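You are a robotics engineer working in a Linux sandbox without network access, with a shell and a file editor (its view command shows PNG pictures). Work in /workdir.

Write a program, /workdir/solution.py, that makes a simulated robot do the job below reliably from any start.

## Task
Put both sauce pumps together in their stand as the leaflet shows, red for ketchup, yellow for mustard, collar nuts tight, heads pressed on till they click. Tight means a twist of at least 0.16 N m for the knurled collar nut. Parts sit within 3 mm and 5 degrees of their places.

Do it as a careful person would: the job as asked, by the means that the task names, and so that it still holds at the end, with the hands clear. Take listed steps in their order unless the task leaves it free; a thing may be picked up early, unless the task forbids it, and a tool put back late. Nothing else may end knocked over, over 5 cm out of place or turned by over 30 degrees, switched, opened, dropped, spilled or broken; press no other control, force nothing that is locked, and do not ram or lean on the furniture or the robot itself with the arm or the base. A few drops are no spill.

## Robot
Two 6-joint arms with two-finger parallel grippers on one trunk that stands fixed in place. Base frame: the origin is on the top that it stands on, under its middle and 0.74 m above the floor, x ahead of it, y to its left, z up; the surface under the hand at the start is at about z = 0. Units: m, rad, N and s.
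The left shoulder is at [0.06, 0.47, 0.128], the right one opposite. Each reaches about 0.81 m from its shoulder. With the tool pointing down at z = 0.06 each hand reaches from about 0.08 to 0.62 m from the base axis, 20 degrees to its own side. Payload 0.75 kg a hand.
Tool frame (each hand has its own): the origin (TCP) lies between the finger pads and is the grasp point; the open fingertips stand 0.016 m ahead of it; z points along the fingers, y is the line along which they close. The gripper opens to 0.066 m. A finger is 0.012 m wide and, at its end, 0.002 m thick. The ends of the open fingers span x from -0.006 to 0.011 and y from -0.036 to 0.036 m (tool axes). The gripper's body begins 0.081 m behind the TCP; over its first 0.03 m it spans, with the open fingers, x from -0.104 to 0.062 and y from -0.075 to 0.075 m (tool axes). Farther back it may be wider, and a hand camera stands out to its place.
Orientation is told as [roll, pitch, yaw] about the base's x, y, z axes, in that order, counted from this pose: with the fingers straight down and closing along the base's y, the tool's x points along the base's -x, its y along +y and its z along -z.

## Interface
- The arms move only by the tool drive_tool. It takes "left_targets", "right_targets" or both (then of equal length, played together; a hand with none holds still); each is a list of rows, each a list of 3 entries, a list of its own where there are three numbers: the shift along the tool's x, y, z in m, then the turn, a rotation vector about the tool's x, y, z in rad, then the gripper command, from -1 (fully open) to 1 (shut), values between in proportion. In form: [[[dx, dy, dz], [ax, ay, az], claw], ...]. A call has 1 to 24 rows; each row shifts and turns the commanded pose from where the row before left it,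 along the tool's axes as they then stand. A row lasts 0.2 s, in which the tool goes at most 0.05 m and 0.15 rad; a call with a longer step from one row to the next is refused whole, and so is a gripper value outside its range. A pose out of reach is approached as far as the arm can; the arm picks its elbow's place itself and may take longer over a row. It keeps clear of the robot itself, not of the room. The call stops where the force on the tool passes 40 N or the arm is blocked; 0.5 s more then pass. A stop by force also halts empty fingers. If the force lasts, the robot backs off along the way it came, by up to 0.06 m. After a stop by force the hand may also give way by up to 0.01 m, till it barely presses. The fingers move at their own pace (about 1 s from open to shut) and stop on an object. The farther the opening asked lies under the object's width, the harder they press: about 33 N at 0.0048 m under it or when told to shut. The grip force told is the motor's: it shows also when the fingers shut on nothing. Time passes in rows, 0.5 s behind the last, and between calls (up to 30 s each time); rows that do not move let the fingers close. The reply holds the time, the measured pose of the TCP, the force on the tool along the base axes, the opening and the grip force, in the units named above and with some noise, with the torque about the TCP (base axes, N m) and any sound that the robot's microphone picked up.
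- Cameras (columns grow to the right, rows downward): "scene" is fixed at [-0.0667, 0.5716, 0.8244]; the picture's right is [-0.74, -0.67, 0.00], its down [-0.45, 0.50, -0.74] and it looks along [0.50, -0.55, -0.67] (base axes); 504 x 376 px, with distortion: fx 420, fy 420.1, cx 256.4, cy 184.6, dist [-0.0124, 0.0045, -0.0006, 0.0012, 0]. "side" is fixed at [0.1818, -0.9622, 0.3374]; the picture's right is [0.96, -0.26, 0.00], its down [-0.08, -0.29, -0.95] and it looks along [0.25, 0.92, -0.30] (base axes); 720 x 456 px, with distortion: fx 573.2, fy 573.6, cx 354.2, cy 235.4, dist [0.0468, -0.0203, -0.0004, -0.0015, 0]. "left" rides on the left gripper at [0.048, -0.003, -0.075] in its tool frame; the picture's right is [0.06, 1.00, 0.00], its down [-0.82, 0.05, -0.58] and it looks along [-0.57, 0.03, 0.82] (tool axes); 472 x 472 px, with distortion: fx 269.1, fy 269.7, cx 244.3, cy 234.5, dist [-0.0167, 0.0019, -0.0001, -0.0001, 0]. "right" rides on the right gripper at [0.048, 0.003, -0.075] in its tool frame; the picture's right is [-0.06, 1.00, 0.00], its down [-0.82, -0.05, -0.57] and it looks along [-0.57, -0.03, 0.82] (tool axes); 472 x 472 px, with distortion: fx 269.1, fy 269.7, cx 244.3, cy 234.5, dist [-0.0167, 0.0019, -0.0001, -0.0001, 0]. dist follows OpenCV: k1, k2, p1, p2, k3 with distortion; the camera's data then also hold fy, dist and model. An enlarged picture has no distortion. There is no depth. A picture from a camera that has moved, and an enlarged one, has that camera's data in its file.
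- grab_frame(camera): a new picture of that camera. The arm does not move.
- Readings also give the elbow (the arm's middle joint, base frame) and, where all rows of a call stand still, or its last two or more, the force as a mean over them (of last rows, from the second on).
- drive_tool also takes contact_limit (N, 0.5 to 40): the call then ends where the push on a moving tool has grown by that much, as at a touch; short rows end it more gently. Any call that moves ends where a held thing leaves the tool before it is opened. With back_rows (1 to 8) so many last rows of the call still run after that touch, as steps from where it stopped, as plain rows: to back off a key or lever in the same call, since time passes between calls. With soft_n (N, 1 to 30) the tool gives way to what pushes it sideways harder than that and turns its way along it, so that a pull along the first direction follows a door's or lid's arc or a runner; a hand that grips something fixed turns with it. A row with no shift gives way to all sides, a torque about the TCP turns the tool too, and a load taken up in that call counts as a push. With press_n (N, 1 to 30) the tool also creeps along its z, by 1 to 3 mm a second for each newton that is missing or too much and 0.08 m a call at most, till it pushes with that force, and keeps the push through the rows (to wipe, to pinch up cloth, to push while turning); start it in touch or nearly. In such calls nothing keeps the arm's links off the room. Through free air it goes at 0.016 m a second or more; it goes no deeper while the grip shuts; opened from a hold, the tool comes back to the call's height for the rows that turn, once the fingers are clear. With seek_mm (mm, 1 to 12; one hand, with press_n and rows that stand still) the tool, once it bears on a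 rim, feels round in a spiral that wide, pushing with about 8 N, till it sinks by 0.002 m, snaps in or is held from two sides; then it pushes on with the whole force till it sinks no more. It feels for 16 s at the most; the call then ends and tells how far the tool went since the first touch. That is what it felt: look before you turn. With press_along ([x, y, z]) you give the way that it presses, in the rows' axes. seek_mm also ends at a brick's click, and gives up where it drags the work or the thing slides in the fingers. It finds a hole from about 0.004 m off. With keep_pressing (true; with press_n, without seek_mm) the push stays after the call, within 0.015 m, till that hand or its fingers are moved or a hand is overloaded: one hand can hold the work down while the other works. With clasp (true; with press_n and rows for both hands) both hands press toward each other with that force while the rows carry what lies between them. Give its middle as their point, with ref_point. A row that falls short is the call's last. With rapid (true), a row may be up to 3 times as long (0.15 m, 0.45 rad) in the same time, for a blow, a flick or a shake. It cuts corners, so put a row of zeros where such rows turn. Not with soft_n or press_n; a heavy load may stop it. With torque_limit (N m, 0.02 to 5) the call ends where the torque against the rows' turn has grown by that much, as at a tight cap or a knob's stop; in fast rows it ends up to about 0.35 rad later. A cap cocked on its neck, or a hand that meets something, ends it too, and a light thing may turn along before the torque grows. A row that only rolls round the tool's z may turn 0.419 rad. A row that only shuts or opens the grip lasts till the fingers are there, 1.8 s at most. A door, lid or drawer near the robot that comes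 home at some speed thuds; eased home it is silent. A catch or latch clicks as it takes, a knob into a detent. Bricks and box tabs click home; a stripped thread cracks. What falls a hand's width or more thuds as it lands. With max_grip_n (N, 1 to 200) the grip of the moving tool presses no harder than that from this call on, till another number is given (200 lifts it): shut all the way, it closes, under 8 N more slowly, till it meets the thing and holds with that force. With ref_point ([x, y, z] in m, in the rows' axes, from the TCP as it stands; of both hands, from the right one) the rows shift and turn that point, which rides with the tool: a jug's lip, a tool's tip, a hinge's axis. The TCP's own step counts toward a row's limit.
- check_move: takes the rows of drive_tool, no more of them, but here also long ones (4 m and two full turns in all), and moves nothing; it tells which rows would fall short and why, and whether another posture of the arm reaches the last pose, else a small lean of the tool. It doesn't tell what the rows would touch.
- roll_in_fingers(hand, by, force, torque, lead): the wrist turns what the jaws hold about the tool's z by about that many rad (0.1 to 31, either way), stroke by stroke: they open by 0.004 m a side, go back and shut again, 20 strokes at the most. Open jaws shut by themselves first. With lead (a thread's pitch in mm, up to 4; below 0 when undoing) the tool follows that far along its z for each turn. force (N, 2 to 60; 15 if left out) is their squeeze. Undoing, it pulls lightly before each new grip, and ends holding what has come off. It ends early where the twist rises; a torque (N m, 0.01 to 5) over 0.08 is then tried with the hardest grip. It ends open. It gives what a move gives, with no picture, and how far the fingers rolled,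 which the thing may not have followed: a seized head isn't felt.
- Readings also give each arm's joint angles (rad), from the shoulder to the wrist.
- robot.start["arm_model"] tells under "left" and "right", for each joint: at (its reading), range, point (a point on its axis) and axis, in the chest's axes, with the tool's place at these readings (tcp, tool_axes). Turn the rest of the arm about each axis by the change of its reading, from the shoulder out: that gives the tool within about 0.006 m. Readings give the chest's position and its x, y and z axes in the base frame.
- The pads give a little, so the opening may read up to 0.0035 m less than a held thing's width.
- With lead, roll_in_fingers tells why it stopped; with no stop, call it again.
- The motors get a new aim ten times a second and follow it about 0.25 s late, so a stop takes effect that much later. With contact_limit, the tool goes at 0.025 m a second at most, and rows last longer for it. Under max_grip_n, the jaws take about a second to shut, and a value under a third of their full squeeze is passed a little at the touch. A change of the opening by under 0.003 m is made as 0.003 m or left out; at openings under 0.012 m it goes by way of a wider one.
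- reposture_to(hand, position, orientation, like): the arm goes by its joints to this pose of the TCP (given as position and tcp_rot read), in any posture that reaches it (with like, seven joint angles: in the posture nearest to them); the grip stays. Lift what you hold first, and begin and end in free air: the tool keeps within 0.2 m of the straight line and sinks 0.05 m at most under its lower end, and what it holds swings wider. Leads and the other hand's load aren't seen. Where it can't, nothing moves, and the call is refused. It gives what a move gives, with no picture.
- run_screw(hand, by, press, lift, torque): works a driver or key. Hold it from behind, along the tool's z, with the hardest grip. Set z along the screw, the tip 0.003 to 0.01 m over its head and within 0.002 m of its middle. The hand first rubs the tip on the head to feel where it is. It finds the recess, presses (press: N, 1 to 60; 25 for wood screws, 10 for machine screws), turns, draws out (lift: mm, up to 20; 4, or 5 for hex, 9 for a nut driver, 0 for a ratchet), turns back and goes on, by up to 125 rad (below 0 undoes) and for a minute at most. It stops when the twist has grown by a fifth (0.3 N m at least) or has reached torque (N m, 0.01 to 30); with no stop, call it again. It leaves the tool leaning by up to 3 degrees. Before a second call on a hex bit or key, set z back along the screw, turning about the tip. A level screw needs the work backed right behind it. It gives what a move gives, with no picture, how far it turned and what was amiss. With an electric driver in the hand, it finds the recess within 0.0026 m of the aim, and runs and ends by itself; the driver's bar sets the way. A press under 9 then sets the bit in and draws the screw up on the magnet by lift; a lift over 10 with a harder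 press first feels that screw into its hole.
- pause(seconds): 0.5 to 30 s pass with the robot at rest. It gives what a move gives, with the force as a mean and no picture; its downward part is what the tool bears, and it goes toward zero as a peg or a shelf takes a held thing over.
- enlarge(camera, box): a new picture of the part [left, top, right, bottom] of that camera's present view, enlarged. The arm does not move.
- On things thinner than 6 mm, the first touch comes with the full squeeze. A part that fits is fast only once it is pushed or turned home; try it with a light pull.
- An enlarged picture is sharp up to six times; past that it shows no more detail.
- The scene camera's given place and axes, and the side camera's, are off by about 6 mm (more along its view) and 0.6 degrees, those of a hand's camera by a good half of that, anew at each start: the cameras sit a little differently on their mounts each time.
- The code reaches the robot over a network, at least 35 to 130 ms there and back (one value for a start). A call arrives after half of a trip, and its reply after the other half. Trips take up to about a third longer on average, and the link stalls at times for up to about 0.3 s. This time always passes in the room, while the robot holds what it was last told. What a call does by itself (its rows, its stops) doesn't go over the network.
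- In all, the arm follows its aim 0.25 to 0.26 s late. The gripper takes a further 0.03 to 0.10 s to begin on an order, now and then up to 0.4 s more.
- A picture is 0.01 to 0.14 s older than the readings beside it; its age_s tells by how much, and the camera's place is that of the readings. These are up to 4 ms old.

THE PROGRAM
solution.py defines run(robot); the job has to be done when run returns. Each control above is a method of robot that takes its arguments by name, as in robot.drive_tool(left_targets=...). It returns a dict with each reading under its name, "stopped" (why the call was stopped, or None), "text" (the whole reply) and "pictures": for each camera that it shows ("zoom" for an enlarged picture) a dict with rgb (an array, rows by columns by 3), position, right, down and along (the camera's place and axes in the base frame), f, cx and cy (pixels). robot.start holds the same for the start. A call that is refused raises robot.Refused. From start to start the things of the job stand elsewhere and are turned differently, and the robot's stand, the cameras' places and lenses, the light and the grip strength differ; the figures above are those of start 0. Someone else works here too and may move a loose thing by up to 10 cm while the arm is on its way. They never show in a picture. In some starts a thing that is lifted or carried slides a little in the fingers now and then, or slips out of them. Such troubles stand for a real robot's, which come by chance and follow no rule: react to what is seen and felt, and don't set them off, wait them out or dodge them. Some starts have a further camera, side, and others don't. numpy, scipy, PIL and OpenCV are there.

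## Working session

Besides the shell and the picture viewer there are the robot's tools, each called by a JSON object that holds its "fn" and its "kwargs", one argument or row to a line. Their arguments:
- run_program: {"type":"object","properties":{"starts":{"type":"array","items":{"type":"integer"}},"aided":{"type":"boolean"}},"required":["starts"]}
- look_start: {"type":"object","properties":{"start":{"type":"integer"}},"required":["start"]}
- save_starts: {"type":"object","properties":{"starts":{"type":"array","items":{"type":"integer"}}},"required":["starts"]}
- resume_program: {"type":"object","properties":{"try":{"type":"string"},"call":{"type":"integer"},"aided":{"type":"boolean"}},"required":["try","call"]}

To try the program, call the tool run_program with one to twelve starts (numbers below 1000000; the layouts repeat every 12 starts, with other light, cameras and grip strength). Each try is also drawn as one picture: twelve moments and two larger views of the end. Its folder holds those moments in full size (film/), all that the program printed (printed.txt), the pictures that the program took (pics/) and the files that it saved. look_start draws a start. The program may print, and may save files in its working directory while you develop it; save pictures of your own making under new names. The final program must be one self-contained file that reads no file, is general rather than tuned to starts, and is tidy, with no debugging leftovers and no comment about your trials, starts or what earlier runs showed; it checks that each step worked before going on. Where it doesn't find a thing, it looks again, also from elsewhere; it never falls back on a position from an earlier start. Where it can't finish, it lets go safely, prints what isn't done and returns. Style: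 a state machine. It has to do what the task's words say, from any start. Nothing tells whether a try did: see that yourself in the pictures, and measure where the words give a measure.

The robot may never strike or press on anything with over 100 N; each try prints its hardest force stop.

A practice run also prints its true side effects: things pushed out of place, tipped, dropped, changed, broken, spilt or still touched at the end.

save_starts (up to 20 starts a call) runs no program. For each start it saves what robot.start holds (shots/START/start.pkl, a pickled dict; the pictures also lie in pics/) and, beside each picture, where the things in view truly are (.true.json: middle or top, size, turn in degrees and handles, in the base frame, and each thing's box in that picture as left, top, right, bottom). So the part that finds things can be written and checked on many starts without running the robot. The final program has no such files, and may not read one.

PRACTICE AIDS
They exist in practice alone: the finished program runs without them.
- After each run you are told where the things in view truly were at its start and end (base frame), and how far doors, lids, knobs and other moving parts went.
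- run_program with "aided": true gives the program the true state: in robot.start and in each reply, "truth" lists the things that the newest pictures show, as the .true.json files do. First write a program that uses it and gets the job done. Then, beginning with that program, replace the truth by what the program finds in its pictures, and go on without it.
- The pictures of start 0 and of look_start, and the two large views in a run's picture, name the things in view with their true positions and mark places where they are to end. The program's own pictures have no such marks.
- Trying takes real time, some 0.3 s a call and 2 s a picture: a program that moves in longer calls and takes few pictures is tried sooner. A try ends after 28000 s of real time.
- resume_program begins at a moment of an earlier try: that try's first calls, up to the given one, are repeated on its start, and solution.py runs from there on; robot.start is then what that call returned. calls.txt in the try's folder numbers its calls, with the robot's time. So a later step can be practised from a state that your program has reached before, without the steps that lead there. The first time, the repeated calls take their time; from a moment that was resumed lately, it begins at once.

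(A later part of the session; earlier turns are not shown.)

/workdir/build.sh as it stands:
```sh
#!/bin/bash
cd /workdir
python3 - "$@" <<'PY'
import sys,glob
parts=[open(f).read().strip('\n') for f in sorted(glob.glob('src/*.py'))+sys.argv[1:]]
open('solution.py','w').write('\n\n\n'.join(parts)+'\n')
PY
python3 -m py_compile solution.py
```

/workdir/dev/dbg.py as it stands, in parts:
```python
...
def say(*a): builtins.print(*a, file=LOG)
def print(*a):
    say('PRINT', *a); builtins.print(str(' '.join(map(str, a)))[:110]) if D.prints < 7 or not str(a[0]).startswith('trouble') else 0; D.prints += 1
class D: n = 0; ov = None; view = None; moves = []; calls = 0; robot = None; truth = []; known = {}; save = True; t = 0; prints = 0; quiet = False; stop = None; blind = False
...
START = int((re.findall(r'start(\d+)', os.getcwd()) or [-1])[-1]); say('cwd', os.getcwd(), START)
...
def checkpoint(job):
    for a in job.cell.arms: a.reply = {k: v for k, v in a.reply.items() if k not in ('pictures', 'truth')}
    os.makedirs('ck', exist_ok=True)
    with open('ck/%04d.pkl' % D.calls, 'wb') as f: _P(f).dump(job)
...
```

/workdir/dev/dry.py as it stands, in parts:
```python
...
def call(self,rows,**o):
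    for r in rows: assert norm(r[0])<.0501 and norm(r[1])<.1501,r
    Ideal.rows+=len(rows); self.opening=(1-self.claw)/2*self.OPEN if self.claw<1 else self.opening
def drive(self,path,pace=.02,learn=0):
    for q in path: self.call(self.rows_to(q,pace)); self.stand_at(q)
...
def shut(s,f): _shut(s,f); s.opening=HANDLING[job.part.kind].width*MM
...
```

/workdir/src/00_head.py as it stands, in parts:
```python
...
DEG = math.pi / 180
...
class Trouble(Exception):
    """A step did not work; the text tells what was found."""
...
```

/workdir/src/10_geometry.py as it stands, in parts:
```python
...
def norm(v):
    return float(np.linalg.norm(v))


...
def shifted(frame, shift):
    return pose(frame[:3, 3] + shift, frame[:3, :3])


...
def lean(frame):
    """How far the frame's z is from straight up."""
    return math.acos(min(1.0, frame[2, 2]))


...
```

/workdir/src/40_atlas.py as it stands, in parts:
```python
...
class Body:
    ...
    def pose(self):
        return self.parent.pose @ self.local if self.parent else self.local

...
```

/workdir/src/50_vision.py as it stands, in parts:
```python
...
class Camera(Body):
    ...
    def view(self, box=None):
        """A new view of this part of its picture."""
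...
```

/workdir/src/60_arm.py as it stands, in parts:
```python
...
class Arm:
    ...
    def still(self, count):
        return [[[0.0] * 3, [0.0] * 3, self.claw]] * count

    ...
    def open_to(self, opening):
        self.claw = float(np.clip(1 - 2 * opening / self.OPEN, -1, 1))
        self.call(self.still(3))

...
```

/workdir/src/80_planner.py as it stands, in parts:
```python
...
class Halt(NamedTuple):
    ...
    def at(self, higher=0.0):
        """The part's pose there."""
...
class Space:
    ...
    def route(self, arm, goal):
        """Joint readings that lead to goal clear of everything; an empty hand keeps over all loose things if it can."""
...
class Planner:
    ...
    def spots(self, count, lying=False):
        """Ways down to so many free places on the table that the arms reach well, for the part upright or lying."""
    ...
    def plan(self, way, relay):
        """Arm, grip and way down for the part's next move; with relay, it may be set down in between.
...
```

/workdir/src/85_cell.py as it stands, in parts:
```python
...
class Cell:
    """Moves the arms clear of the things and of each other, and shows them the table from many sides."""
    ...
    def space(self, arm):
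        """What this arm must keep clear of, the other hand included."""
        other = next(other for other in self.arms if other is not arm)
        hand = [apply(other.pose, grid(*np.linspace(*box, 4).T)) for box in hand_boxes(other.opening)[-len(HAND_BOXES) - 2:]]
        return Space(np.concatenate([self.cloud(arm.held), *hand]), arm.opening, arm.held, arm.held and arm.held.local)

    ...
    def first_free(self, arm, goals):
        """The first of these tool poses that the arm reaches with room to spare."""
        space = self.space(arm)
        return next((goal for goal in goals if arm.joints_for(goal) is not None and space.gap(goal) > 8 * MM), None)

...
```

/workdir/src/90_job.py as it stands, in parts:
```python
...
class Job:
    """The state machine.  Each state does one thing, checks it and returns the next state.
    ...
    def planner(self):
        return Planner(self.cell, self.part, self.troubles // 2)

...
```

```bash
cd /workdir && cat src/60_arm.py src/70_eyes.py src/40_atlas.py
```

```text
# ---------------------------------------------------------------- one arm

class Arm:
    """Moves one arm by its joints, against their friction, and knows where its tool truly is."""

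    ERRORS = spread(*[2 * DEG] * 3, *[4 * DEG] * 3, *[0.004, 0.006, 0.02, 0.02], *[2 * MM] * 3, *[0.4 * DEG] * 3)
    STRAY = loose(0.7 * MM, 0.15 * DEG)
    SAG = np.array([0, 0.0033, 0.0005, 0.003, 0.003, 0])
    FRICTION = np.array([0.0018, 0.003, 0.002, 0.002, 0.002, 0.0015])
    FRICTION_BY_LOAD = 0.0013
    STIFFNESS = 280.0
    OPEN, HARDEST = 66 * MM, 200

    def __init__(self, robot, atlas, side):
        self.robot, self.atlas, self.side, self.heard = robot, atlas, side, ""
        start = robot.start
        self.chain = Chain(start["arm_model"][side], np.array(start["chest position"]))
        self.errors = np.zeros(22)
        self.at = atlas.enrol(self, np.pad(self.ERRORS, (0, 6)) + np.pad(self.STRAY, (16, 0)))
        self.joints = np.array(start[side + "_joint angles"])[self.chain.used]
        self.read(start)
        self.camera = Camera(robot, atlas, side, self)
        self.command, self.claw, self.held = self.joints.copy(), -1.0, None
        self.way, self.slip = np.zeros(6), -self.SAG * self.chain.loads(self.joints)

    # Where the tool truly is.

    def read(self, reply):
        self.reply, self.opening = reply, reply[self.side + "_grip_width"]
        self.heard += str(reply.get("heard", ""))
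        axes = Rotation.from_euler("xyz", reply[self.side + "_tcp_rot"]).as_matrix() @ DOWN
        self.place(np.array(reply[self.side + "_joint angles"])[self.chain.used], pose(reply[self.side + "_position"], axes))

    def place(self, near, reading):
        """Takes the joints next to near that give this reading of the tool's pose."""
        self.stand_at(near + np.linalg.lstsq(self.chain.slope(near), between(self.chain.forward(near), reading), 0.01)[0])

    def stand_at(self, joints):
        """Reckons with these joint readings; the part of the error that goes with the posture fades."""
        way = norm(joints - self.joints)
        keep = math.exp(-way / 0.5) * (0.93 if way > 0.003 else 1)
        self.atlas.fade(slice(self.at.stop - 6, self.at.stop), keep, self.STRAY * (1 - keep ** 2))
        self.errors = np.r_[self.errors[:16], self.errors[16:] * keep]
        self.joints = joints
        self.pose = self.tool_at(joints)

    def absorb(self, step):
        self.errors = self.errors + step
        self.pose = self.tool_at(self.joints)

    def bend(self, joints):
        return self.errors[:6] + self.chain.loads(joints) * np.r_[0, self.errors[6:10], 0]

    def drift(self, frame):
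        return lever(frame[:3, 3] - self.chain.shoulder) @ self.errors[10:16] + self.errors[16:]

    def tool_at(self, joints):
        frame = self.chain.forward(joints + self.bend(joints))
        return nudge(frame, self.drift(frame))

    def joints_for(self, goal, spare=1.0):
        """The joint readings that put the tool truly at goal; None where the arm can't work."""
        joints = self.chain.inverse(nudge(goal, -self.drift(goal)))
        if joints is None:
            return None
        joints = joints - self.bend(joints)
        return joints if self.chain.allows(joints, spare) else None

    def slope(self):
        by_joint = self.chain.slope(self.joints + self.bend(self.joints))
        slope = np.zeros((6, len(self.atlas.cov)))
        slope[:, self.at] = np.c_[by_joint, (by_joint * self.chain.loads(self.joints))[:, 1:5],
                                  lever(self.pose[:3, 3] - self.chain.shoulder), np.eye(6)]
        return slope

    def solids(self, camera):
        """Shapes and poses of what may stand in this camera's way."""
        hand = Shape()
        hand.boxes = hand_boxes(self.opening)[:2 * len(FINGER_SLABS) if camera is self.camera else None]
        shoulder, elbow, wrist = self.chain.links(self.joints + self.bend(self.joints))[1][[1, 2, 4]]
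        limbs = [limb(shoulder * (1, 1, 0), shoulder, 0.07), limb(shoulder, elbow, 0.035), limb(elbow, wrist, 0.04)]
        return [(hand, self.pose)] + ([] if camera is self.camera else limbs)

    # Moving.  A joint trails its command by its sag and by its friction, which acts against its way.

    def lag(self, joints):
        loads = self.chain.loads(joints)
        return self.slip + self.SAG * loads - self.way * (self.FRICTION + self.FRICTION_BY_LOAD * abs(loads))

    def call(self, rows, **options):
        for start in range(0, len(rows), 24):
            self.heed(self.robot.drive_tool(**{self.side + "_targets": rows[start:start + 24]}, **options))

    def heed(self, reply):
        self.read(reply)
        if reply["stopped"]:
            self.anchor()
            raise Trouble(f"the {self.side} arm was stopped: {reply['stopped']}")

    def anchor(self):
        """After a stop, the robot takes the measured pose for its command."""
        self.command, self.slip = self.joints.copy(), np.zeros(6)

    def rows_to(self, command, pace):
        """Rows that take the command there along a line in the joints, easing in and out."""
        probes = [self.chain.forward(self.command + (command - self.command) * k / 8) for k in range(9)]
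        hops = np.array([between(a, b) for a, b in zip(probes, probes[1:])])
        count = math.ceil(12 * max(np.linalg.norm(hops[:, :3], axis=1).max() / pace,
                                   np.linalg.norm(hops[:, 3:], axis=1).max() / (3 * pace), 0.01))
        share = np.linspace(0, 1, count + 1)
        frames = [self.chain.forward(self.command + (command - self.command) * s) for s in share ** 2 * (3 - 2 * share)]
        self.command = command
        hops = [inv(a) @ b for a, b in zip(frames, frames[1:])]
        return [[hop[:3, 3].tolist(), rotvec(hop).tolist(), self.claw] for hop in hops]

    def still(self, count):
        return [[[0.0] * 3, [0.0] * 3, self.claw]] * count

    def drive(self, path, pace=0.02, learn=0.7):
        """Moves through these joint readings, and learns from how far it then trails."""
        rows = []
        for last, joints in zip([self.joints] + path, path):
            self.way = np.clip(self.way + (joints - last) / 0.002, -1, 1)
            rows += self.rows_to(joints - self.lag(joints), pace)
        self.call(rows + self.still(1))
        behind = self.joints - self.command - self.lag(self.joints)
        if abs(behind).max() > 0.25:
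            raise Trouble(f"the {self.side} arm doesn't follow")
        self.slip = self.slip + learn * behind

    def unbend(self, joints):
        """Goes to these joints from a stretched posture.

        A straight elbow could fold either way; tipping the hand beyond the wrist's range starts it the right way."""
        if self.chain.stretch(self.joints) > 0.997:
            tipped = np.r_[self.joints[:4], self.chain.limits[4, 1] + 0.13, self.joints[5]]
            self.call(self.rows_to(tipped, 0.01) + self.still(3))
        goal, like = self.chain.forward(joints), np.zeros(7)
        like[self.chain.used] = joints
        angles = Rotation.from_matrix(goal[:3, :3] @ DOWN).as_euler("xyz")
        reply = self.robot.reposture_to(hand=self.side, position=goal[:3, 3].tolist(), orientation=angles.tolist(), like=like.tolist())
        self.command, self.slip = joints, np.zeros(6)
        self.heed(reply)

    def line_to(self, goal, pitch=0.015):
        """Joint readings along the straight way to goal."""
        step = between(self.pose, goal)
        count = max(1, math.ceil(norm(step[:3]) / pitch), math.ceil(norm(step[3:]) / 0.2))
        path = [self.joints_for(nudge(self.pose, step * (k + 1) / count), 0.6) for k in range(count)]
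        if any(joints is None for joints in path):
            raise NoWay(f"the {self.side} arm can't reach there")
        return path

    def move(self, goal, within=3 * MM, tries=4, point=(0, 0, 0)):
        """Goes straight to goal and corrects till this point of the tool is that near sideways."""
        for attempt in range(tries + 1):
            miss, turn = apply(goal, point) - apply(self.pose, point), between(self.pose, goal)[3:]
            level, square = abs(miss[2]) < within + 0.7 * MM, norm(turn) < 0.3 * DEG + 5 * within
            if norm(miss[:2]) < within and level and square or attempt == tries:
                return norm(miss[:2])
            axes = self.pose[:3, :3] if square and norm(miss) < 4 * MM else goal[:3, :3]
            self.drive(self.line_to(pose(apply(goal, point) - axes @ point, axes)))

    def lower(self, goal, strides, point=(0, 0, 0), give=4 * MM):
        """Goes down on goal's plumb line by these strides; stops where this point of the tool stays behind by give."""
        def offset():
            return apply(self.pose, point) - apply(goal, point)

        aim, trim, forces = offset()[2], np.zeros(3), []
        for stride in strides:
            before, aim = offset()[2], aim - stride
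            self.drive(self.line_to(shifted(goal, Z * aim + trim)), pace=0.008, learn=0.0)
            forces.append(self.reply[self.side + "_force"][2])
            if before - offset()[2] > 0.6 * stride:
                trim = np.clip(trim - offset() * (0.6, 0.6, 0), -3 * MM, 3 * MM)
            if offset()[2] - aim > (give / 2 if forces[-1] > max(forces[0], 2) + 4 else give):
                break
        self.relax()

    def relax(self):
        """Ends a push."""
        self.drive([self.joints], learn=0.0)

    def push(self, force):
        """Presses straight down with this much more force on what the fingertips touch; gives the force read."""
        torques = self.chain.slope(self.joints)[2] * -force
        self.call(self.rows_to(self.command + torques / self.STIFFNESS, 0.006) + self.still(2))
        return self.reply.get(self.side + "_mean force", self.reply[self.side + "_force"])[2]

    def roll(self, angle, twist):
        """Screws what lies between the open fingers; tells how far they rolled and whether the twist was reached."""
        self.call(self.still(1), max_grip_n=self.HARDEST)
        lead = math.copysign(3, angle)
        self.read(self.robot.roll_in_fingers(hand=self.side, by=angle, force=15, torque=twist, lead=lead))
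        self.anchor()
        rolled, text = self.reply.get("fingers rolled", 0.0), self.reply["text"]
        self.open_to(self.OPEN)
        return rolled, "rose to the torque" in text

    def clicked(self):
        return "snap" in self.heard or "click" in self.heard

    def empty(self):
        """Whether the shut fingers have met each other."""
        return self.opening < 0.8 * MM

    def open_to(self, opening):
        self.claw = float(np.clip(1 - 2 * opening / self.OPEN, -1, 1))
        self.call(self.still(3))

    def shut(self, force):
        self.claw = 1.0
        self.call(self.still(4), max_grip_n=force)
# ---------------------------------------------------------------- looking at the things

class Eyes:
    """Corrects the atlas from the cameras' pictures."""

    SURE, GOOD = 0.5, 0.73
    TRUNK = limb(0 * Z, 0.9 * Z, 0.025)

    def __init__(self, robot, atlas, arms, things):
        self.atlas, self.arms, self.things = atlas, arms, things
        self.fixed = [Camera(robot, atlas, name) for name in ("scene", "side") if name in robot.start["pictures"]]

    def visible(self, camera, thing, lens):
        """The thing's edge points and tangents that this lens of the camera shows."""
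        eye, frame = camera.pose[:3, 3], thing.pose
        points, tangents = thing.shape.edges(apply(inv(frame), eye))
        placed = apply(frame, points)
        seen = lens.shows(apply(inv(camera.pose), placed))
        robot = [self.TRUNK] + [solid for arm in self.arms for solid in arm.solids(camera)]
        for shape, at in [(other.shape, other.pose) for other in self.things] + robot:
            back = inv(at)
            seen[seen] = ~shape.hides(apply(back, placed[seen]), apply(back, eye))
        return points[seen], tangents[seen]

    def frame_box(self, camera, things):
        """The part of the picture that holds these things, wherever they may be."""
        low, high, lens = [], [], camera.lens
        for thing in things:
            points, tangents = self.visible(camera, thing, lens)
            if len(points):
                frame, slope = thing.seen_from(camera)
                spots, _, slopes = lens.trace(frame, points, tangents)
                margin = 5 + 2.5 * np.sqrt(np.einsum("nij,jk,nik->ni", slopes, self.atlas.doubt(slope), slopes))
                low.append((spots - margin).min(0))
                high.append((spots + margin).max(0))
        if not low:
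            return None
        low, high = np.clip(np.min(low, 0), 0, None), np.minimum(np.max(high, 0), lens.size)
        size = np.ceil(lens.size * np.clip(max((high - low) / lens.size), 1 / 6, 1))
        corner = np.clip((low + high - size) / 2, 0, lens.size - size).astype(int)
        return [*corner, *(corner + size)]

    def witnesses(self, arm, things):
        """The two cameras, other than the arm's own, that show these things best."""
        def worth(camera):
            counts = [len(self.visible(camera, thing, camera.lens)[0]) for thing in things]
            shown = sum(min(count, 50) for count in counts if count > 14)
            return shown ** 2 * camera.lens.focal / norm(camera.pose[:3, 3] - things[0].pose[:3, 3])

        others = self.fixed + [other.camera for other in self.arms if other is not arm]
        return [camera for camera in sorted(others, key=worth, reverse=True)[:2] if worth(camera)]

    def fit(self, view, thing):
        """The thing's fit to the view and the slope of its pose; None if too little of it shows."""
        points, tangents = self.visible(view.camera, thing, view)
        if len(points) < 14:
            return None, None
        frame, slope = thing.seen_from(view.camera)
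        fit = Fit(view, frame, self.atlas.doubt(slope), points, tangents)
        return (fit, slope) if len(points) > min(2 * fit.blur, 55) else (None, None)

    def check(self, view, thing):
        """The fit's quality, with the atlas corrected, if the thing is found; 0 if not; None if out of sight."""
        fit, slope = self.fit(view, thing)
        if fit is None:
            return None
        if fit.quality < self.SURE + min(0.004 * fit.blur, 0.15) - 0.12 * (thing.firm or thing.kind == "spring"):
            return 0
        self.atlas.correct(slope, fit.information, fit.pull)
        return fit.quality

    def locate(self, views, thing):
        """Like check, for several views.  A thing that may have moved and fits badly is also sought a little way off."""
        before = self.atlas.save()
        votes = {view: self.check(view, thing) for view in views}
        views = [view for view in views if votes[view] is not None]
        if not views:
            return None
        quality = np.mean([votes[view] for view in views])
        to_beat, best = quality + 0.08, self.atlas.save()
        for lead in range(len(views) if quality < self.GOOD and not thing.firm else 0):
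            self.atlas.restore(before)
            thing.loosen(thing.slack())
            wider = np.mean([self.check(view, thing) or 0 for view in views[lead:] + views[:lead]])
            if wider > to_beat:
                to_beat, quality, best = wider, wider, self.atlas.save()
        self.atlas.restore(best if quality > 0.3 else before)
        return quality if quality > 0.3 else 0

    def look(self, cameras, things, frame=()):
        """Locates the things in a picture from each camera, enlarged round those in frame."""
        views = [camera.view(self.frame_box(camera, frame)) for camera in cameras]
        return {thing: self.locate(views, thing) for thing in things}

    def green_bore(self, camera, barrel):
        """Whether the barrel's bore shines green, as it does over a ball that no spring covers."""
        view = camera.view(self.frame_box(camera, [barrel]))
        mouth = np.concatenate([circle(6 * radius) * radius + Z * 103 for radius in range(1, 10)]) * MM
        spots = view.pixels(view.project(apply(barrel.seen_from(camera)[0], mouth)))
        red, green, blue = cv2.GaussianBlur(view.rgb.astype(np.float32), (0, 0), 1.5)[spots].T + 6
        return np.percentile(2 * green / (red + blue), 90) > 1.2

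    def calibrate(self, arm, views):
        """Finds the camera's place on the hand from the open fingers, which stay dark in all these views."""
        brightest = np.max([view.rgb for view in views], 0)
        view = View({"rgb": brightest, "f": views[0].focal, "cx": views[0].centre[0], "cy": views[0].centre[1]}, arm.camera)
        shape = finger_shape(arm.opening)
        frame, slope = Body.seen_from(arm, arm.camera)
        seen = view.shows(apply(frame, shape.points))
        fit = Fit(view, frame, self.atlas.doubt(slope), shape.points[seen], shape.tangents[seen])
        if fit.quality > self.SURE:
            self.atlas.correct(slope, fit.information, fit.pull)

    def register(self, things):
        """Finds the fixed cameras' true places from these things, each of the first few in turn leading; else does without."""
        for camera in list(self.fixed):
            view, before = camera.view(self.frame_box(camera, things)), self.atlas.save()
            quality, best = 0.55, before
            for lead in range(4):
                votes = [self.check(view, thing) for thing in things[lead:] + things[:lead]]
                votes = [vote for vote in votes if vote is not None]
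                if len(votes) > 2 and np.mean(votes) > quality + 0.02:
                    quality, best = np.mean(votes), self.atlas.save()
                self.atlas.restore(before)
            self.atlas.restore(best)
            if best is before:
                self.fixed.remove(camera)
# ---------------------------------------------------------------- the map

class Atlas:
    """One Kalman filter over the errors of every pose and of both arms."""

    def __init__(self):
        self.cov, self.members = np.zeros((0, 0)), []

    def enrol(self, member, cov):
        size = len(self.cov)
        self.cov = np.pad(self.cov, (0, len(cov)))
        self.cov[size:, size:] = cov
        self.members.append(member)
        return slice(size, size + len(cov))

    def fade(self, at, keep, fresh):
        """Scales these errors by keep and adds new ones."""
        self.cov[at] *= keep
        self.cov[:, at] *= keep
        self.cov[at, at] += fresh

    def save(self):
        return self.cov.copy(), [dict(vars(member)) for member in self.members]

    def restore(self, saved):
        self.cov = saved[0].copy()
        for member, state in zip(self.members, saved[1]):
            vars(member).update(state)

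    def doubt(self, slope):
        return slope @ self.cov @ slope.T

    def correct(self, slope, information, pull):
        """Takes in a measurement of slope @ errors, given in information form."""
        shared = self.cov @ slope.T
        gain = shared @ np.linalg.inv(np.eye(len(slope)) + information @ slope @ shared)
        self.cov -= gain @ information @ shared.T
        self.cov = (self.cov + self.cov.T) / 2
        step = gain @ pull
        for member in self.members:
            member.absorb(step[member.at])


class Body:
    """A pose that hangs on a parent: another body, an arm, or the table (None)."""

    def __init__(self, atlas, parent, local, cov):
        self.atlas, self.parent, self.local = atlas, parent, local
        self.at = atlas.enrol(self, cov)

    def absorb(self, step):
        self.local = nudge(self.local, step)

    @property
    def pose(self):
        return self.parent.pose @ self.local if self.parent else self.local

    def slope(self):
        """How the pose in the room depends on the atlas's errors."""
        if self.parent:
            base = self.parent.pose
            slope = lever(base[:3, :3] @ self.local[:3, 3]) @ self.parent.slope()
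        else:
            base, slope = np.eye(4), np.zeros((6, len(self.atlas.cov)))
        slope[:, self.at] += both(base)
        return slope

    def seen_from(self, other):
        """The pose in the other's frame, and its slope."""
        here, there = self.pose, other.pose
        return inv(there) @ here, both(there).T @ (self.slope() - lever(here[:3, 3] - there[:3, 3]) @ other.slope())

    def settle(self, parent, local, cov):
        """Starts afresh on a new parent."""
        self.parent, self.local = parent, local
        self.atlas.fade(self.at, 0.0, cov)

    def loosen(self, cov):
        self.atlas.fade(self.at, 1.0, cov)


class Thing(Body):
    """A part, a rack, the stand or the leaflet; its origin is the middle of its foot (of a ball, its centre)."""

    def __init__(self, atlas, kind, colour=None):
        super().__init__(atlas, None, np.eye(4), np.zeros((6, 6)))
        self.kind, self.colour, self.shape = kind, colour, SHAPES[kind]
        self.home, self.play, self.firm = None, None, False

    def __str__(self):
        return f"the {self.colour} pump's {self.kind}" if self.colour else f"the {self.kind}"

    def lineage(self):
        """What it rests in, from the lowest up, and itself."""
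        return (self.parent.lineage() if isinstance(self.parent, Thing) else []) + [self]

    def family(self):
        """Itself and all that rests in it."""
        return [thing for thing in self.atlas.members if isinstance(thing, Thing) and self in thing.lineage()]

    def slack(self):
        """How far it may have moved unnoticed: on the table, in a seat or in the fingers."""
        if self.parent is None:
            return sliding(8 * MM, 6 * DEG)
        return loose(4 * MM, 6 * DEG) if isinstance(self.parent, Thing) else pinched(5 * MM, 8 * DEG)

    def rest_in(self, parent, home, play):
        """Puts it in a seat, where it has this much play."""
        self.home, self.play = home, play
        self.settle(parent, home, play)

    def stand_below(self, shift, turn):
        """Takes it to stand on the table, about under where it is now."""
        self.settle(None, flat(*self.pose[:2, 3], yaw=heading(self.pose[:3, 0])), on_table(shift, turn))

    def shake(self, keep=0.6):
        """After a touch it may have slid on the table, or within its play."""
        if self.parent is None:
            self.loosen(sliding(1 * MM, 0.5 * DEG))
        else:
            self.local = nudge(self.home, keep * between(self.home, self.local))
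            self.atlas.fade(self.at, keep, self.play * (1 - keep ** 2))


def sliding(shift, turn):
    return spread(shift, shift, 0, 0, 0, turn)


def on_table(shift, turn):
    return spread(shift, shift, 0.2 * MM, 0.1 * DEG, 0.1 * DEG, turn)


def pinched(shift, turn):
    """How a thing gives between two flat pads."""
    return spread(shift, shift / 6, shift, turn / 5, turn, turn / 5)


def loose(shift, turn):
    return spread(shift, shift, shift, turn, turn, turn)
```

```bash
cd /workdir && ./build.sh && time python3 dev/dry.py 8 2>&1 | tail -15; cat dev/x3.py dev/x5.py; cat dev/ed.py; nproc; free -g
```

```text
both pumps are put together
8 cpu 66 rows 1533 rjar:R10 yjar:R0 rlid:R0 ylid:R0 rbar:L40 ybar:R0 rbal:L20 ybal:R0 rspr:L40 yspr:R0 rpis:R40 ypis:R0 rnut:R30 (R0) ynut:R0 (R0) rhea:R40 yhea:R0
   witnesses {'sc+si': 52, 'si+le': 12, 'si+sc': 16, 'sc+ri': 8, 'sc+le': 2} [array([-0.6, -0.3,  1.6,  0.4,  1.9, -1.8]), array([-0.6, -0.3,  1.6,  0.4,  2. , -1.9])]
RESUME = {24: ('027_start24', 171, 'choose'), 26: ('027_start26', 84, 'search'), 25: ('027_start25', 100, 'search')}[START]
_done = Job.done
Job.done = lambda s: (_done(s), s.finish)[1]
D.blind = START in (37, 39)
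def sub(f, a, b, n=1):
    f = '/workdir/' + f; s = open(f).read(); assert s.count(a) >= 1, (f, a); open(f, 'w').write(s.replace(a, b) if n == 0 else s.replace(a, b, n))
def cut(f, a, b, new):
    f = '/workdir/' + f; s = open(f).read(); i = s.index(a); j = s.index(b, i); open(f, 'w').write(s[:i] + new + s[j:])
G, K, S, A, V, R, E, F, P, C, J, Dg = ['src/%s.py' % n for n in '10_geometry 20_kinematics 30_shapes 40_atlas 50_vision 60_arm 70_eyes 75_finder 80_planner 85_cell 90_job'.split()] + ['dev/dbg.py']
2
               total        used        free      shared  buff/cache   available
Mem:               3           0           3           0           0           3
Swap:              0           0           0
real	1m7.031s
user	1m7.104s
sys	0m0.092s
```

```bash
cd /workdir && cat > dev/x6.py <<'EOF'
D.tests = {41: 'rbarrel ynut', 42: 'yspring rpiston', 43: 'ypiston rnut', 44: 'ybarrel rspring', 45: 'rball yhead', 46: 'rnut yball'}[START].split()
D.rng = np.random.default_rng(START + 1); D.dropped = set(); D.stood = 0; D.cur = None
def _choose6(self):
    checkpoint(self)
    if D.cur is None or D.cur in D.dropped and D.stood >= 1:
        if D.cur: print('RECOVERED', D.cur)
        if not D.tests: return self.finish
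        t = D.tests.pop(0); D.cur = self.part = self.parts[t[1:], {'r': 'red', 'y': 'yellow'}[t[0]]]; D.stood = 0; self.troubles = 0
    say('STATE choose c%d cpu%.0f' % (D.calls, time.process_time()), self.part, 'lean %.0f' % (lean(self.part.pose) / DEG))
    p = self.planner()
    D.upright = lean(self.part.pose) < .5 or self.part.kind == 'ball'
    ways = p.spots(4)
    self.arm, self.grip, self.way = p.plan(max(ways, key=lambda w: norm(w[-1].at()[:2, 3] - self.part.pose[:2, 3])), relay=self.part.kind != 'ball')
    return self.reach
Job.choose = _choose6
_verify6 = Job.verify
def _verify7(self):
    r = _verify6(self)
    if D.upright: D.stood += 1
    return r
Job.verify = _verify7
_give6 = Job.give_up
def _give7(self):
    _give6(self); print('GAVE UP', D.cur); D.cur = self.lost = None; return self.choose
Job.give_up = _give7
_travel = Cell.travel
def _travel2(self, arm, goal):
    if arm.held and arm.held not in D.dropped:
        D.dropped.add(arm.held); high = self.first_free(arm, (shifted(goal, Z * z) for z in (.1, .07, .04, 0)))
        way = [arm.joints] + self.space(arm).route(arm, goal if high is None else high)
        f = D.rng.uniform(.4, .9) * (len(way) - 1); k = int(f)
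        arm.drive(way[1:k + 1] + [way[k] + (way[k + 1] - way[k]) * (f - k)], pace=.04)
        say('DROP', arm.held, arm.held.pose[:3, 3] * 1e3)
        arm.open_to(min(arm.opening + .016, .066)); arm.call(arm.still(10)); arm.shut(20); arm.camera.view(); self.eyes.fixed and self.eyes.fixed[0].view()
        for t in D.truth:
            if t['name'].split()[-1] == arm.held.kind: say('  LANDED', t['name'], t['centre'], t.get('tilt'), t.get('yaw'))
        raise Trouble('dropped on purpose')
    _travel(self, arm, goal)
Cell.travel = _travel2
EOF
./build.sh dev/dbg.py dev/x6.py
```

```text
(no output)
```

{"fn": "run_program", "kwargs": {
  "starts": [41,42,43,44,45,46],
  "aided": true
}}

```text
start 41: the program ran to its end; ended at 1091 s after 467 calls; force stops 0; side effects: none; picture: runs/037_start41/film.png
truly, at the start (base frame, m): pump stand middle [0.326, -0.21, 0.021], turned -72.0 degrees; sauce jar middle [0.339, 0.009, 0.04], turned -92.0 degrees; jar lid middle [0.132, -0.052, 0.014], turned -86.0 degrees; pump barrel middle [0.427, 0.148, 0.057], turned -66.0 degrees; valve ball middle [0.482, 0.02, 0.022], turned -66.0 degrees; pump spring middle [0.447, 0.102, 0.033], turned -66.0 degrees; red piston middle [0.465, 0.06, 0.049], turned -66.0 degrees; sauce jar middle [0.366, -0.405, 0.04], turned -86.0 degrees; jar lid middle [0.164, -0.31, 0.014], turned -90.0 degrees; pump barrel middle [0.459, -0.518, 0.057], turned -95.0 degrees; valve ball middle [0.471, -0.378, 0.022], turned -95.0 degrees; pump spring middle [0.463, -0.468, 0.033], turned -95.0 degrees; yellow piston middle [0.467, -0.422, 0.049], turned -95.0 degrees; knurled collar nut middle [0.339, 0.104, 0.013], turned -96.0 degrees; red pump head middle [0.194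, 0.046, 0.012], turned -113.0 degrees; knurled collar nut middle [0.365, -0.525, 0.013], turned -126.0 degrees
truly, at the end (base frame, m): pump stand middle [0.326, -0.21, 0.021], turned -72.0 degrees; sauce jar middle [0.339, 0.009, 0.04], turned -92.0 degrees; jar lid middle [0.134, -0.053, 0.014], turned -83.0 degrees; pump barrel middle [0.221, -0.028, 0.052], turned 123.0 degrees; valve ball middle [0.482, 0.02, 0.022], turned -67.0 degrees; pump spring middle [0.446, 0.102, 0.033], turned -66.0 degrees; red piston middle [0.465, 0.06, 0.049], turned -66.0 degrees; sauce jar middle [0.368, -0.405, 0.04], turned -87.0 degrees; jar lid middle [0.164, -0.31, 0.014], turned -90.0 degrees; pump barrel middle [0.459, -0.518, 0.057], turned -95.0 degrees; valve ball middle [0.471, -0.378, 0.022], turned -95.0 degrees; pump spring middle [0.463, -0.468, 0.033], turned -95.0 degrees; yellow piston middle [0.467, -0.422, 0.049], turned -95.0 degrees; knurled collar nut middle [0.339, 0.104, 0.013], turned -96.0 degrees; red pump head middle [0.177, 0.092, 0.012], turned -93.0 degrees; knurled collar nut middle [0.17, -0.153, 0.013], turned -41.0 degrees
trouble: dropped on purpose
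trouble: the red pump's barrel is not where it was
RECOVERED the red pump's barrel
trouble: dropped on purpose
trouble: no clear way for the right arm
trouble: no clear way for the right arm
trouble: no clear way for the right arm
RECOVERED the yellow pump's nut
not done: set in red jar, set in yellow jar, set in red lid, set in yellow lid, set in red barrel, set in yell

start 42: the program ran to its end; ended at 272 s after 156 calls; force stops 0; side effects: none; picture: runs/037_start42/film.png
truly, at the start (base frame, m): pump stand middle [0.271, -0.207, 0.021], turned -93.0 degrees; sauce jar middle [0.332, 0.027, 0.04], turned -85.0 degrees; jar lid middle [0.129, -0.099, 0.014], turned -99.0 degrees; pump barrel middle [0.456, 0.084, 0.057], turned -101.0 degrees; valve ball middle [0.43, -0.053, 0.022], turned -101.0 degrees; pump spring middle [0.447, 0.035, 0.033], turned -101.0 degrees; red piston middle [0.438, -0.01, 0.049], turned -101.0 degrees; sauce jar middle [0.334, -0.407, 0.04], turned -93.0 degrees; jar lid middle [0.225, -0.39, 0.014], turned -101.0 degrees; pump barrel middle [0.427, -0.4, 0.057], turned -87.0 degrees; valve ball middle [0.419, -0.26, 0.022], turned -87.0 degrees; pump spring middle [0.424, -0.35, 0.033], turned -87.0 degrees; yellow piston middle [0.421, -0.304, 0.049], turned -87.0 degrees; knurled collar nut middle [0.338, 0.131, 0.013], turned -79.0 degrees; red pump head middle [0.219, 0.095, 0.012], turned -93.0 degrees; knurled collar nut middle [0.433, -0.509, 0.013], turned -92.0 degrees
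truly, at the end (base frame, m): pump stand middle [0.271, -0.207, 0.021], turned -93.0 degrees; sauce jar middle [0.332, 0.027, 0.04], turned -85.0 degrees; jar lid middle [0.129, -0.099, 0.014], turned -99.0 degrees; pump barrel middle [0.456, 0.084, 0.057], turned -101.0 degrees; valve ball middle [0.43, -0.053, 0.022], turned -101.0 degrees; pump spring middle [0.447, 0.035, 0.033], turned -101.0 degrees; red piston middle [0.329, -0.025, 0.008], turned -92.0 degrees; sauce jar middle [0.334, -0.407, 0.04], turned -93.0 degrees; jar lid middle [0.225, -0.39, 0.014], turned -101.0 degrees; pump barrel middle [0.426, -0.4, 0.057], turned -87.0 degrees; valve ball middle [0.418, -0.26, 0.022], turned -87.0 degrees; pump spring middle [0.222, 0.002, 0.028], turned -49.0 degrees; yellow piston middle [0.421, -0.304, 0.049], turned -87.0 degrees; knurled collar nut middle [0.338, 0.131, 0.013], turned -79.0 degrees; red pump head middle [0.219, 0.095, 0.012], turned -93.0 degrees; knurled collar nut middle [0.433, -0.509, 0.013], turned -92.0 degrees
trouble: dropped on purpose
RECOVERED the yellow pump's spring
trouble: dropped on purpose
trouble: no arm can move the red pump's piston
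trouble: no arm can move the red pump's piston
trouble: no arm can move the red pump's piston
trouble: no arm can move the red pump's piston
GAVE UP the red pump's piston
not done: set in red jar, set in yellow jar, set in red lid, set in yellow lid, set in red barrel, set in yell

start 43: the program ran to its end; ended at 343 s after 187 calls; force stops 0; side effects: none; picture: runs/037_start43/film.png
truly, at the start (base frame, m): pump stand middle [0.279, -0.183, 0.021], turned -85.0 degrees; sauce jar middle [0.35, -0.005, 0.04], turned -93.0 degrees; jar lid middle [0.133, -0.029, 0.014], turned -105.0 degrees; pump barrel middle [0.449, 0.073, 0.057], turned -97.0 degrees; valve ball middle [0.431, -0.065, 0.022], turned -97.0 degrees; pump spring middle [0.443, 0.024, 0.033], turned -97.0 degrees; red piston middle [0.437, -0.022, 0.049], turned -97.0 degrees; sauce jar middle [0.337, -0.391, 0.04], turned -56.0 degrees; jar lid middle [0.205, -0.387, 0.014], turned -54.0 degrees; pump barrel middle [0.458, -0.417, 0.057], turned -91.0 degrees; valve ball middle [0.461, -0.277, 0.022], turned -91.0 degrees; pump spring middle [0.459, -0.367, 0.033], turned -91.0 degrees; yellow piston middle [0.46, -0.321, 0.049], turned -91.0 degrees; knurled collar nut middle [0.326, 0.123, 0.013], turned -109.0 degrees; red pump head middle [0.11, 0.065, 0.012], turned -86.0 degrees; knurled collar nut middle [0.459, -0.518, 0.013], turned -74.0 degrees
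truly, at the end (base frame, m): pump stand middle [0.279, -0.183, 0.021], turned -85.0 degrees; sauce jar middle [0.35, -0.005, 0.04], turned -93.0 degrees; jar lid middle [0.128, -0.029, 0.014], turned -103.0 degrees; pump barrel middle [0.449, 0.073, 0.057], turned -97.0 degrees; valve ball middle [0.431, -0.065, 0.022], turned -97.0 degrees; pump spring middle [0.443, 0.024, 0.033], turned -97.0 degrees; red piston middle [0.437, -0.022, 0.049], turned -97.0 degrees; sauce jar middle [0.337, -0.391, 0.04], turned -56.0 degrees; jar lid middle [0.205, -0.387, 0.014], turned -54.0 degrees; pump barrel middle [0.458, -0.417, 0.057], turned -92.0 degrees; valve ball middle [0.462, -0.277, 0.022], turned -92.0 degrees; pump spring middle [0.46, -0.367, 0.033], turned -92.0 degrees; yellow piston middle [0.489, -0.29, 0.011], turned 168.0 degrees; knurled collar nut middle [0.251, 0.1, 0.013], turned -152.0 degrees; red pump head middle [0.11, 0.065, 0.012], turned -86.0 degrees; knurled collar nut middle [0.459, -0.518, 0.013], turned -74.0 degrees
trouble: dropped on purpose
trouble: no arm can move the yellow pump's piston
trouble: no arm can move the yellow pump's piston
trouble: no arm can move the yellow pump's piston
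trouble: no arm can move the yellow pump's piston
trouble: no arm can move the yellow pump's piston
trouble: no arm can move the yellow pump's piston
GAVE UP the yellow pump's piston
RECOVERED the red pump's nut
not done: set in red jar, set in yellow jar, set in red lid, set in yellow lid, set in red barrel, set in yell

start 44: the program ran to its end; ended at 366 s after 215 calls; force stops 0; side effects: none; picture: runs/037_start44/film.png
truly, at the start (base frame, m): pump stand middle [0.399, -0.15, 0.021], turned -87.0 degrees; sauce jar middle [0.378, 0.024, 0.04], turned -86.0 degrees; jar lid middle [0.259, 0.036, 0.014], turned -100.0 degrees; pump barrel middle [0.464, 0.16, 0.057], turned -84.0 degrees; valve ball middle [0.478, 0.021, 0.022], turned -84.0 degrees; pump spring middle [0.469, 0.11, 0.033], turned -84.0 degrees; red piston middle [0.473, 0.064, 0.049], turned -84.0 degrees; sauce jar middle [0.365, -0.372, 0.04], turned -88.0 degrees; jar lid middle [0.241, -0.252, 0.014], turned -56.0 degrees; pump barrel middle [0.499, -0.443, 0.057], turned -81.0 degrees; valve ball middle [0.476, -0.305, 0.022], turned -81.0 degrees; pump spring middle [0.491, -0.393, 0.033], turned -81.0 degrees; yellow piston middle [0.483, -0.348, 0.049], turned -81.0 degrees; knurled collar nut middle [0.362, 0.143, 0.013], turned -91.0 degrees; red pump head middle [0.228, 0.179, 0.012], turned -115.0 degrees; knurled collar nut middle [0.378, -0.509, 0.013], turned -98.0 degrees
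truly, at the end (base frame, m): pump stand middle [0.399, -0.15, 0.021], turned -87.0 degrees; sauce jar middle [0.373, 0.019, 0.04], turned -96.0 degrees; jar lid middle [0.259, 0.036, 0.014], turned -100.0 degrees; pump barrel middle [0.447, 0.156, 0.034], turned -82.0 degrees; valve ball middle [0.477, 0.021, 0.022], turned -84.0 degrees; pump spring middle [0.354, 0.023, 0.014], turned 165.0 degrees; red piston middle [0.473, 0.065, 0.049], turned -89.0 degrees; sauce jar middle [0.365, -0.372, 0.04], turned -88.0 degrees; jar lid middle [0.241, -0.252, 0.014], turned -56.0 degrees; pump barrel middle [0.253, -0.05, 0.052], turned -76.0 degrees; valve ball middle [0.525, -0.093, 0.007], turned 56.0 degrees; pump spring middle [0.49, -0.393, 0.033], turned -81.0 degrees; yellow piston middle [0.483, -0.348, 0.049], turned -81.0 degrees; knurled collar nut middle [0.362, 0.143, 0.013], turned -91.0 degrees; red pump head middle [0.228, 0.179, 0.012], turned -115.0 degrees; knurled collar nut middle [0.378, -0.509, 0.013], turned -98.0 degrees
trouble: dropped on purpose
trouble: no clear way for the right arm
RECOVERED the yellow pump's barrel
trouble: dropped on purpose
n heights], leads, near, others)
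                            ~~~~~~~~^^^^^^^^^^^^^^^^^^^^^^^^^^^^^^^^
  File "solution.py", line 1206, in __init__
    self.radius = max(norm(point[:2]) for point in [*self.points, *(point for point, _ in self.spots)])
                  ~~~^^^^^^^^^^^^^^^^^^^^^^^^^^^^^^^^^^^^^^^^^^^^^^^^^^^^^^^^^^^^^^^^^^^^^^^^^^^^^^^^^^
ValueError: max() iterable argument is empty

start 45: the program ran to its end; ended at 863 s after 534 calls; force stops 0; side effects: none; picture: runs/037_start45/film.png
truly, at the start (base frame, m): pump stand middle [0.357, -0.211, 0.021], turned -112.0 degrees; sauce jar middle [0.364, 0.002, 0.04], turned -91.0 degrees; jar lid middle [0.16, -0.117, 0.014], turned -98.0 degrees; pump barrel middle [0.468, 0.158, 0.057], turned -95.0 degrees; valve ball middle [0.457, 0.019, 0.022], turned -95.0 degrees; pump spring middle [0.464, 0.109, 0.033], turned -95.0 degrees; red piston middle [0.461, 0.063, 0.049], turned -95.0 degrees; sauce jar middle [0.373, -0.407, 0.04], turned -94.0 degrees; jar lid middle [0.149, -0.267, 0.014], turned -120.0 degrees; pump barrel middle [0.465, -0.52, 0.057], turned -86.0 degrees; valve ball middle [0.456, -0.38, 0.022], turned -86.0 degrees; pump spring middle [0.462, -0.47, 0.033], turned -86.0 degrees; yellow piston middle [0.459, -0.424, 0.049], turned -86.0 degrees; knurled collar nut middle [0.37, 0.142, 0.013], turned -53.0 degrees; red pump head middle [0.224, 0.065, 0.012], turned -80.0 degrees; knurled collar nut middle [0.34, -0.493, 0.013], turned -76.0 degrees
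truly, at the end (base frame, m): pump stand middle [0.357, -0.211, 0.021], turned -112.0 degrees; sauce jar middle [0.364, 0.002, 0.04], turned -91.0 degrees; jar lid middle [0.16, -0.117, 0.014], turned -98.0 degrees; pump barrel middle [0.468, 0.158, 0.057], turned -95.0 degrees; valve ball middle [0.297, -0.022, 0.007], turned -118.0 degrees; pump spring middle [0.464, 0.108, 0.033], turned -95.0 degrees; red piston middle [0.461, 0.063, 0.049], turned -95.0 degrees; sauce jar middle [0.373, -0.407, 0.04], turned -95.0 degrees; jar lid middle [0.149, -0.267, 0.014], turned -120.0 degrees; pump barrel middle [0.465, -0.52, 0.057], turned -86.0 degrees; valve ball middle [0.456, -0.38, 0.022], turned -86.0 degrees; pump spring middle [0.462, -0.47, 0.033], turned -86.0 degrees; yellow piston middle [0.459, -0.424, 0.049], turned -86.0 degrees; knurled collar nut middle [0.37, 0.142, 0.013], turned -53.0 degrees; red pump head middle [0.224, 0.065, 0.012], turned -80.0 degrees; knurled collar nut middle [0.34, -0.493, 0.013], turned -76.0 degrees
trouble: dropped on purpose
trouble: the red pump's ball is not where it was
trouble: the red pump's ball is not where it was
trouble: the red pump's ball is not where it was
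GAVE UP the red pump's ball
trouble: dropped on purpose
trouble: no arm can move the yellow pump's head
GAVE UP the yellow pump's head
not done: set in red jar, set in yellow jar, set in red lid, set in yellow lid, set in red barrel, set in yell

start 46: the program ran to its end; ended at 1300 s after 719 calls; force stops 0; side effects: none; picture: runs/037_start46/film.png
truly, at the start (base frame, m): pump stand middle [0.279, -0.186, 0.021], turned -76.0 degrees; sauce jar middle [0.37, 0.027, 0.04], turned -95.0 degrees; jar lid middle [0.153, 0.017, 0.014], turned -94.0 degrees; pump barrel middle [0.479, 0.054, 0.057], turned -94.0 degrees; valve ball middle [0.469, -0.086, 0.022], turned -94.0 degrees; pump spring middle [0.475, 0.004, 0.033], turned -94.0 degrees; red piston middle [0.472, -0.042, 0.049], turned -94.0 degrees; sauce jar middle [0.316, -0.377, 0.04], turned -82.0 degrees; jar lid middle [0.206, -0.41, 0.014], turned -75.0 degrees; pump barrel middle [0.511, -0.477, 0.057], turned -71.0 degrees; valve ball middle [0.464, -0.345, 0.022], turned -71.0 degrees; pump spring middle [0.494, -0.43, 0.033], turned -71.0 degrees; yellow piston middle [0.479, -0.386, 0.049], turned -71.0 degrees; knurled collar nut middle [0.336, 0.116, 0.013], turned -68.0 degrees; red pump head middle [0.247, 0.107, 0.012], turned -83.0 degrees; knurled collar nut middle [0.371, -0.488, 0.013], turned -108.0 degrees
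truly, at the end (base frame, m): pump stand middle [0.279, -0.186, 0.021], turned -76.0 degrees; sauce jar middle [0.37, 0.027, 0.04], turned -95.0 degrees; jar lid middle [0.153, 0.017, 0.014], turned -94.0 degrees; pump barrel middle [0.479, 0.054, 0.057], turned -94.0 degrees; valve ball middle [0.469, -0.086, 0.022], turned -94.0 degrees; pump spring middle [0.475, 0.004, 0.033], turned -94.0 degrees; red piston middle [0.473, -0.041, 0.049], turned -95.0 degrees; sauce jar middle [0.316, -0.377, 0.04], turned -82.0 degrees; jar lid middle [0.206, -0.41, 0.014], turned -75.0 degrees; pump barrel middle [0.511, -0.477, 0.057], turned -71.0 degrees; valve ball middle [0.224, -0.032, 0.007], turned -19.0 degrees; pump spring middle [0.494, -0.43, 0.033], turned -71.0 degrees; yellow piston middle [0.479, -0.386, 0.049], turned -71.0 degrees; knurled collar nut middle [0.255, 0.024, 0.013], turned -3.0 degrees; red pump head middle [0.247, 0.107, 0.012], turned -83.0 degrees; knurled collar nut middle [0.371, -0.488, 0.013], turned -108.0 degrees
trouble: dropped on purpose
trouble: the red pump's nut is not where it was
trouble: no arm can move the red pump's nut
trouble: no arm can move the red pump's nut
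trouble: no arm can move the red pump's nut
trouble: no arm can move the red pump's nut
trouble: the red pump's nut doesn't show in the fingers
RECOVERED the red pump's nut
GAVE UP the yellow pump's ball
not done: set in red jar, set in yellow jar, set in red lid, set in yellow lid, set in red barrel, set in yell
```

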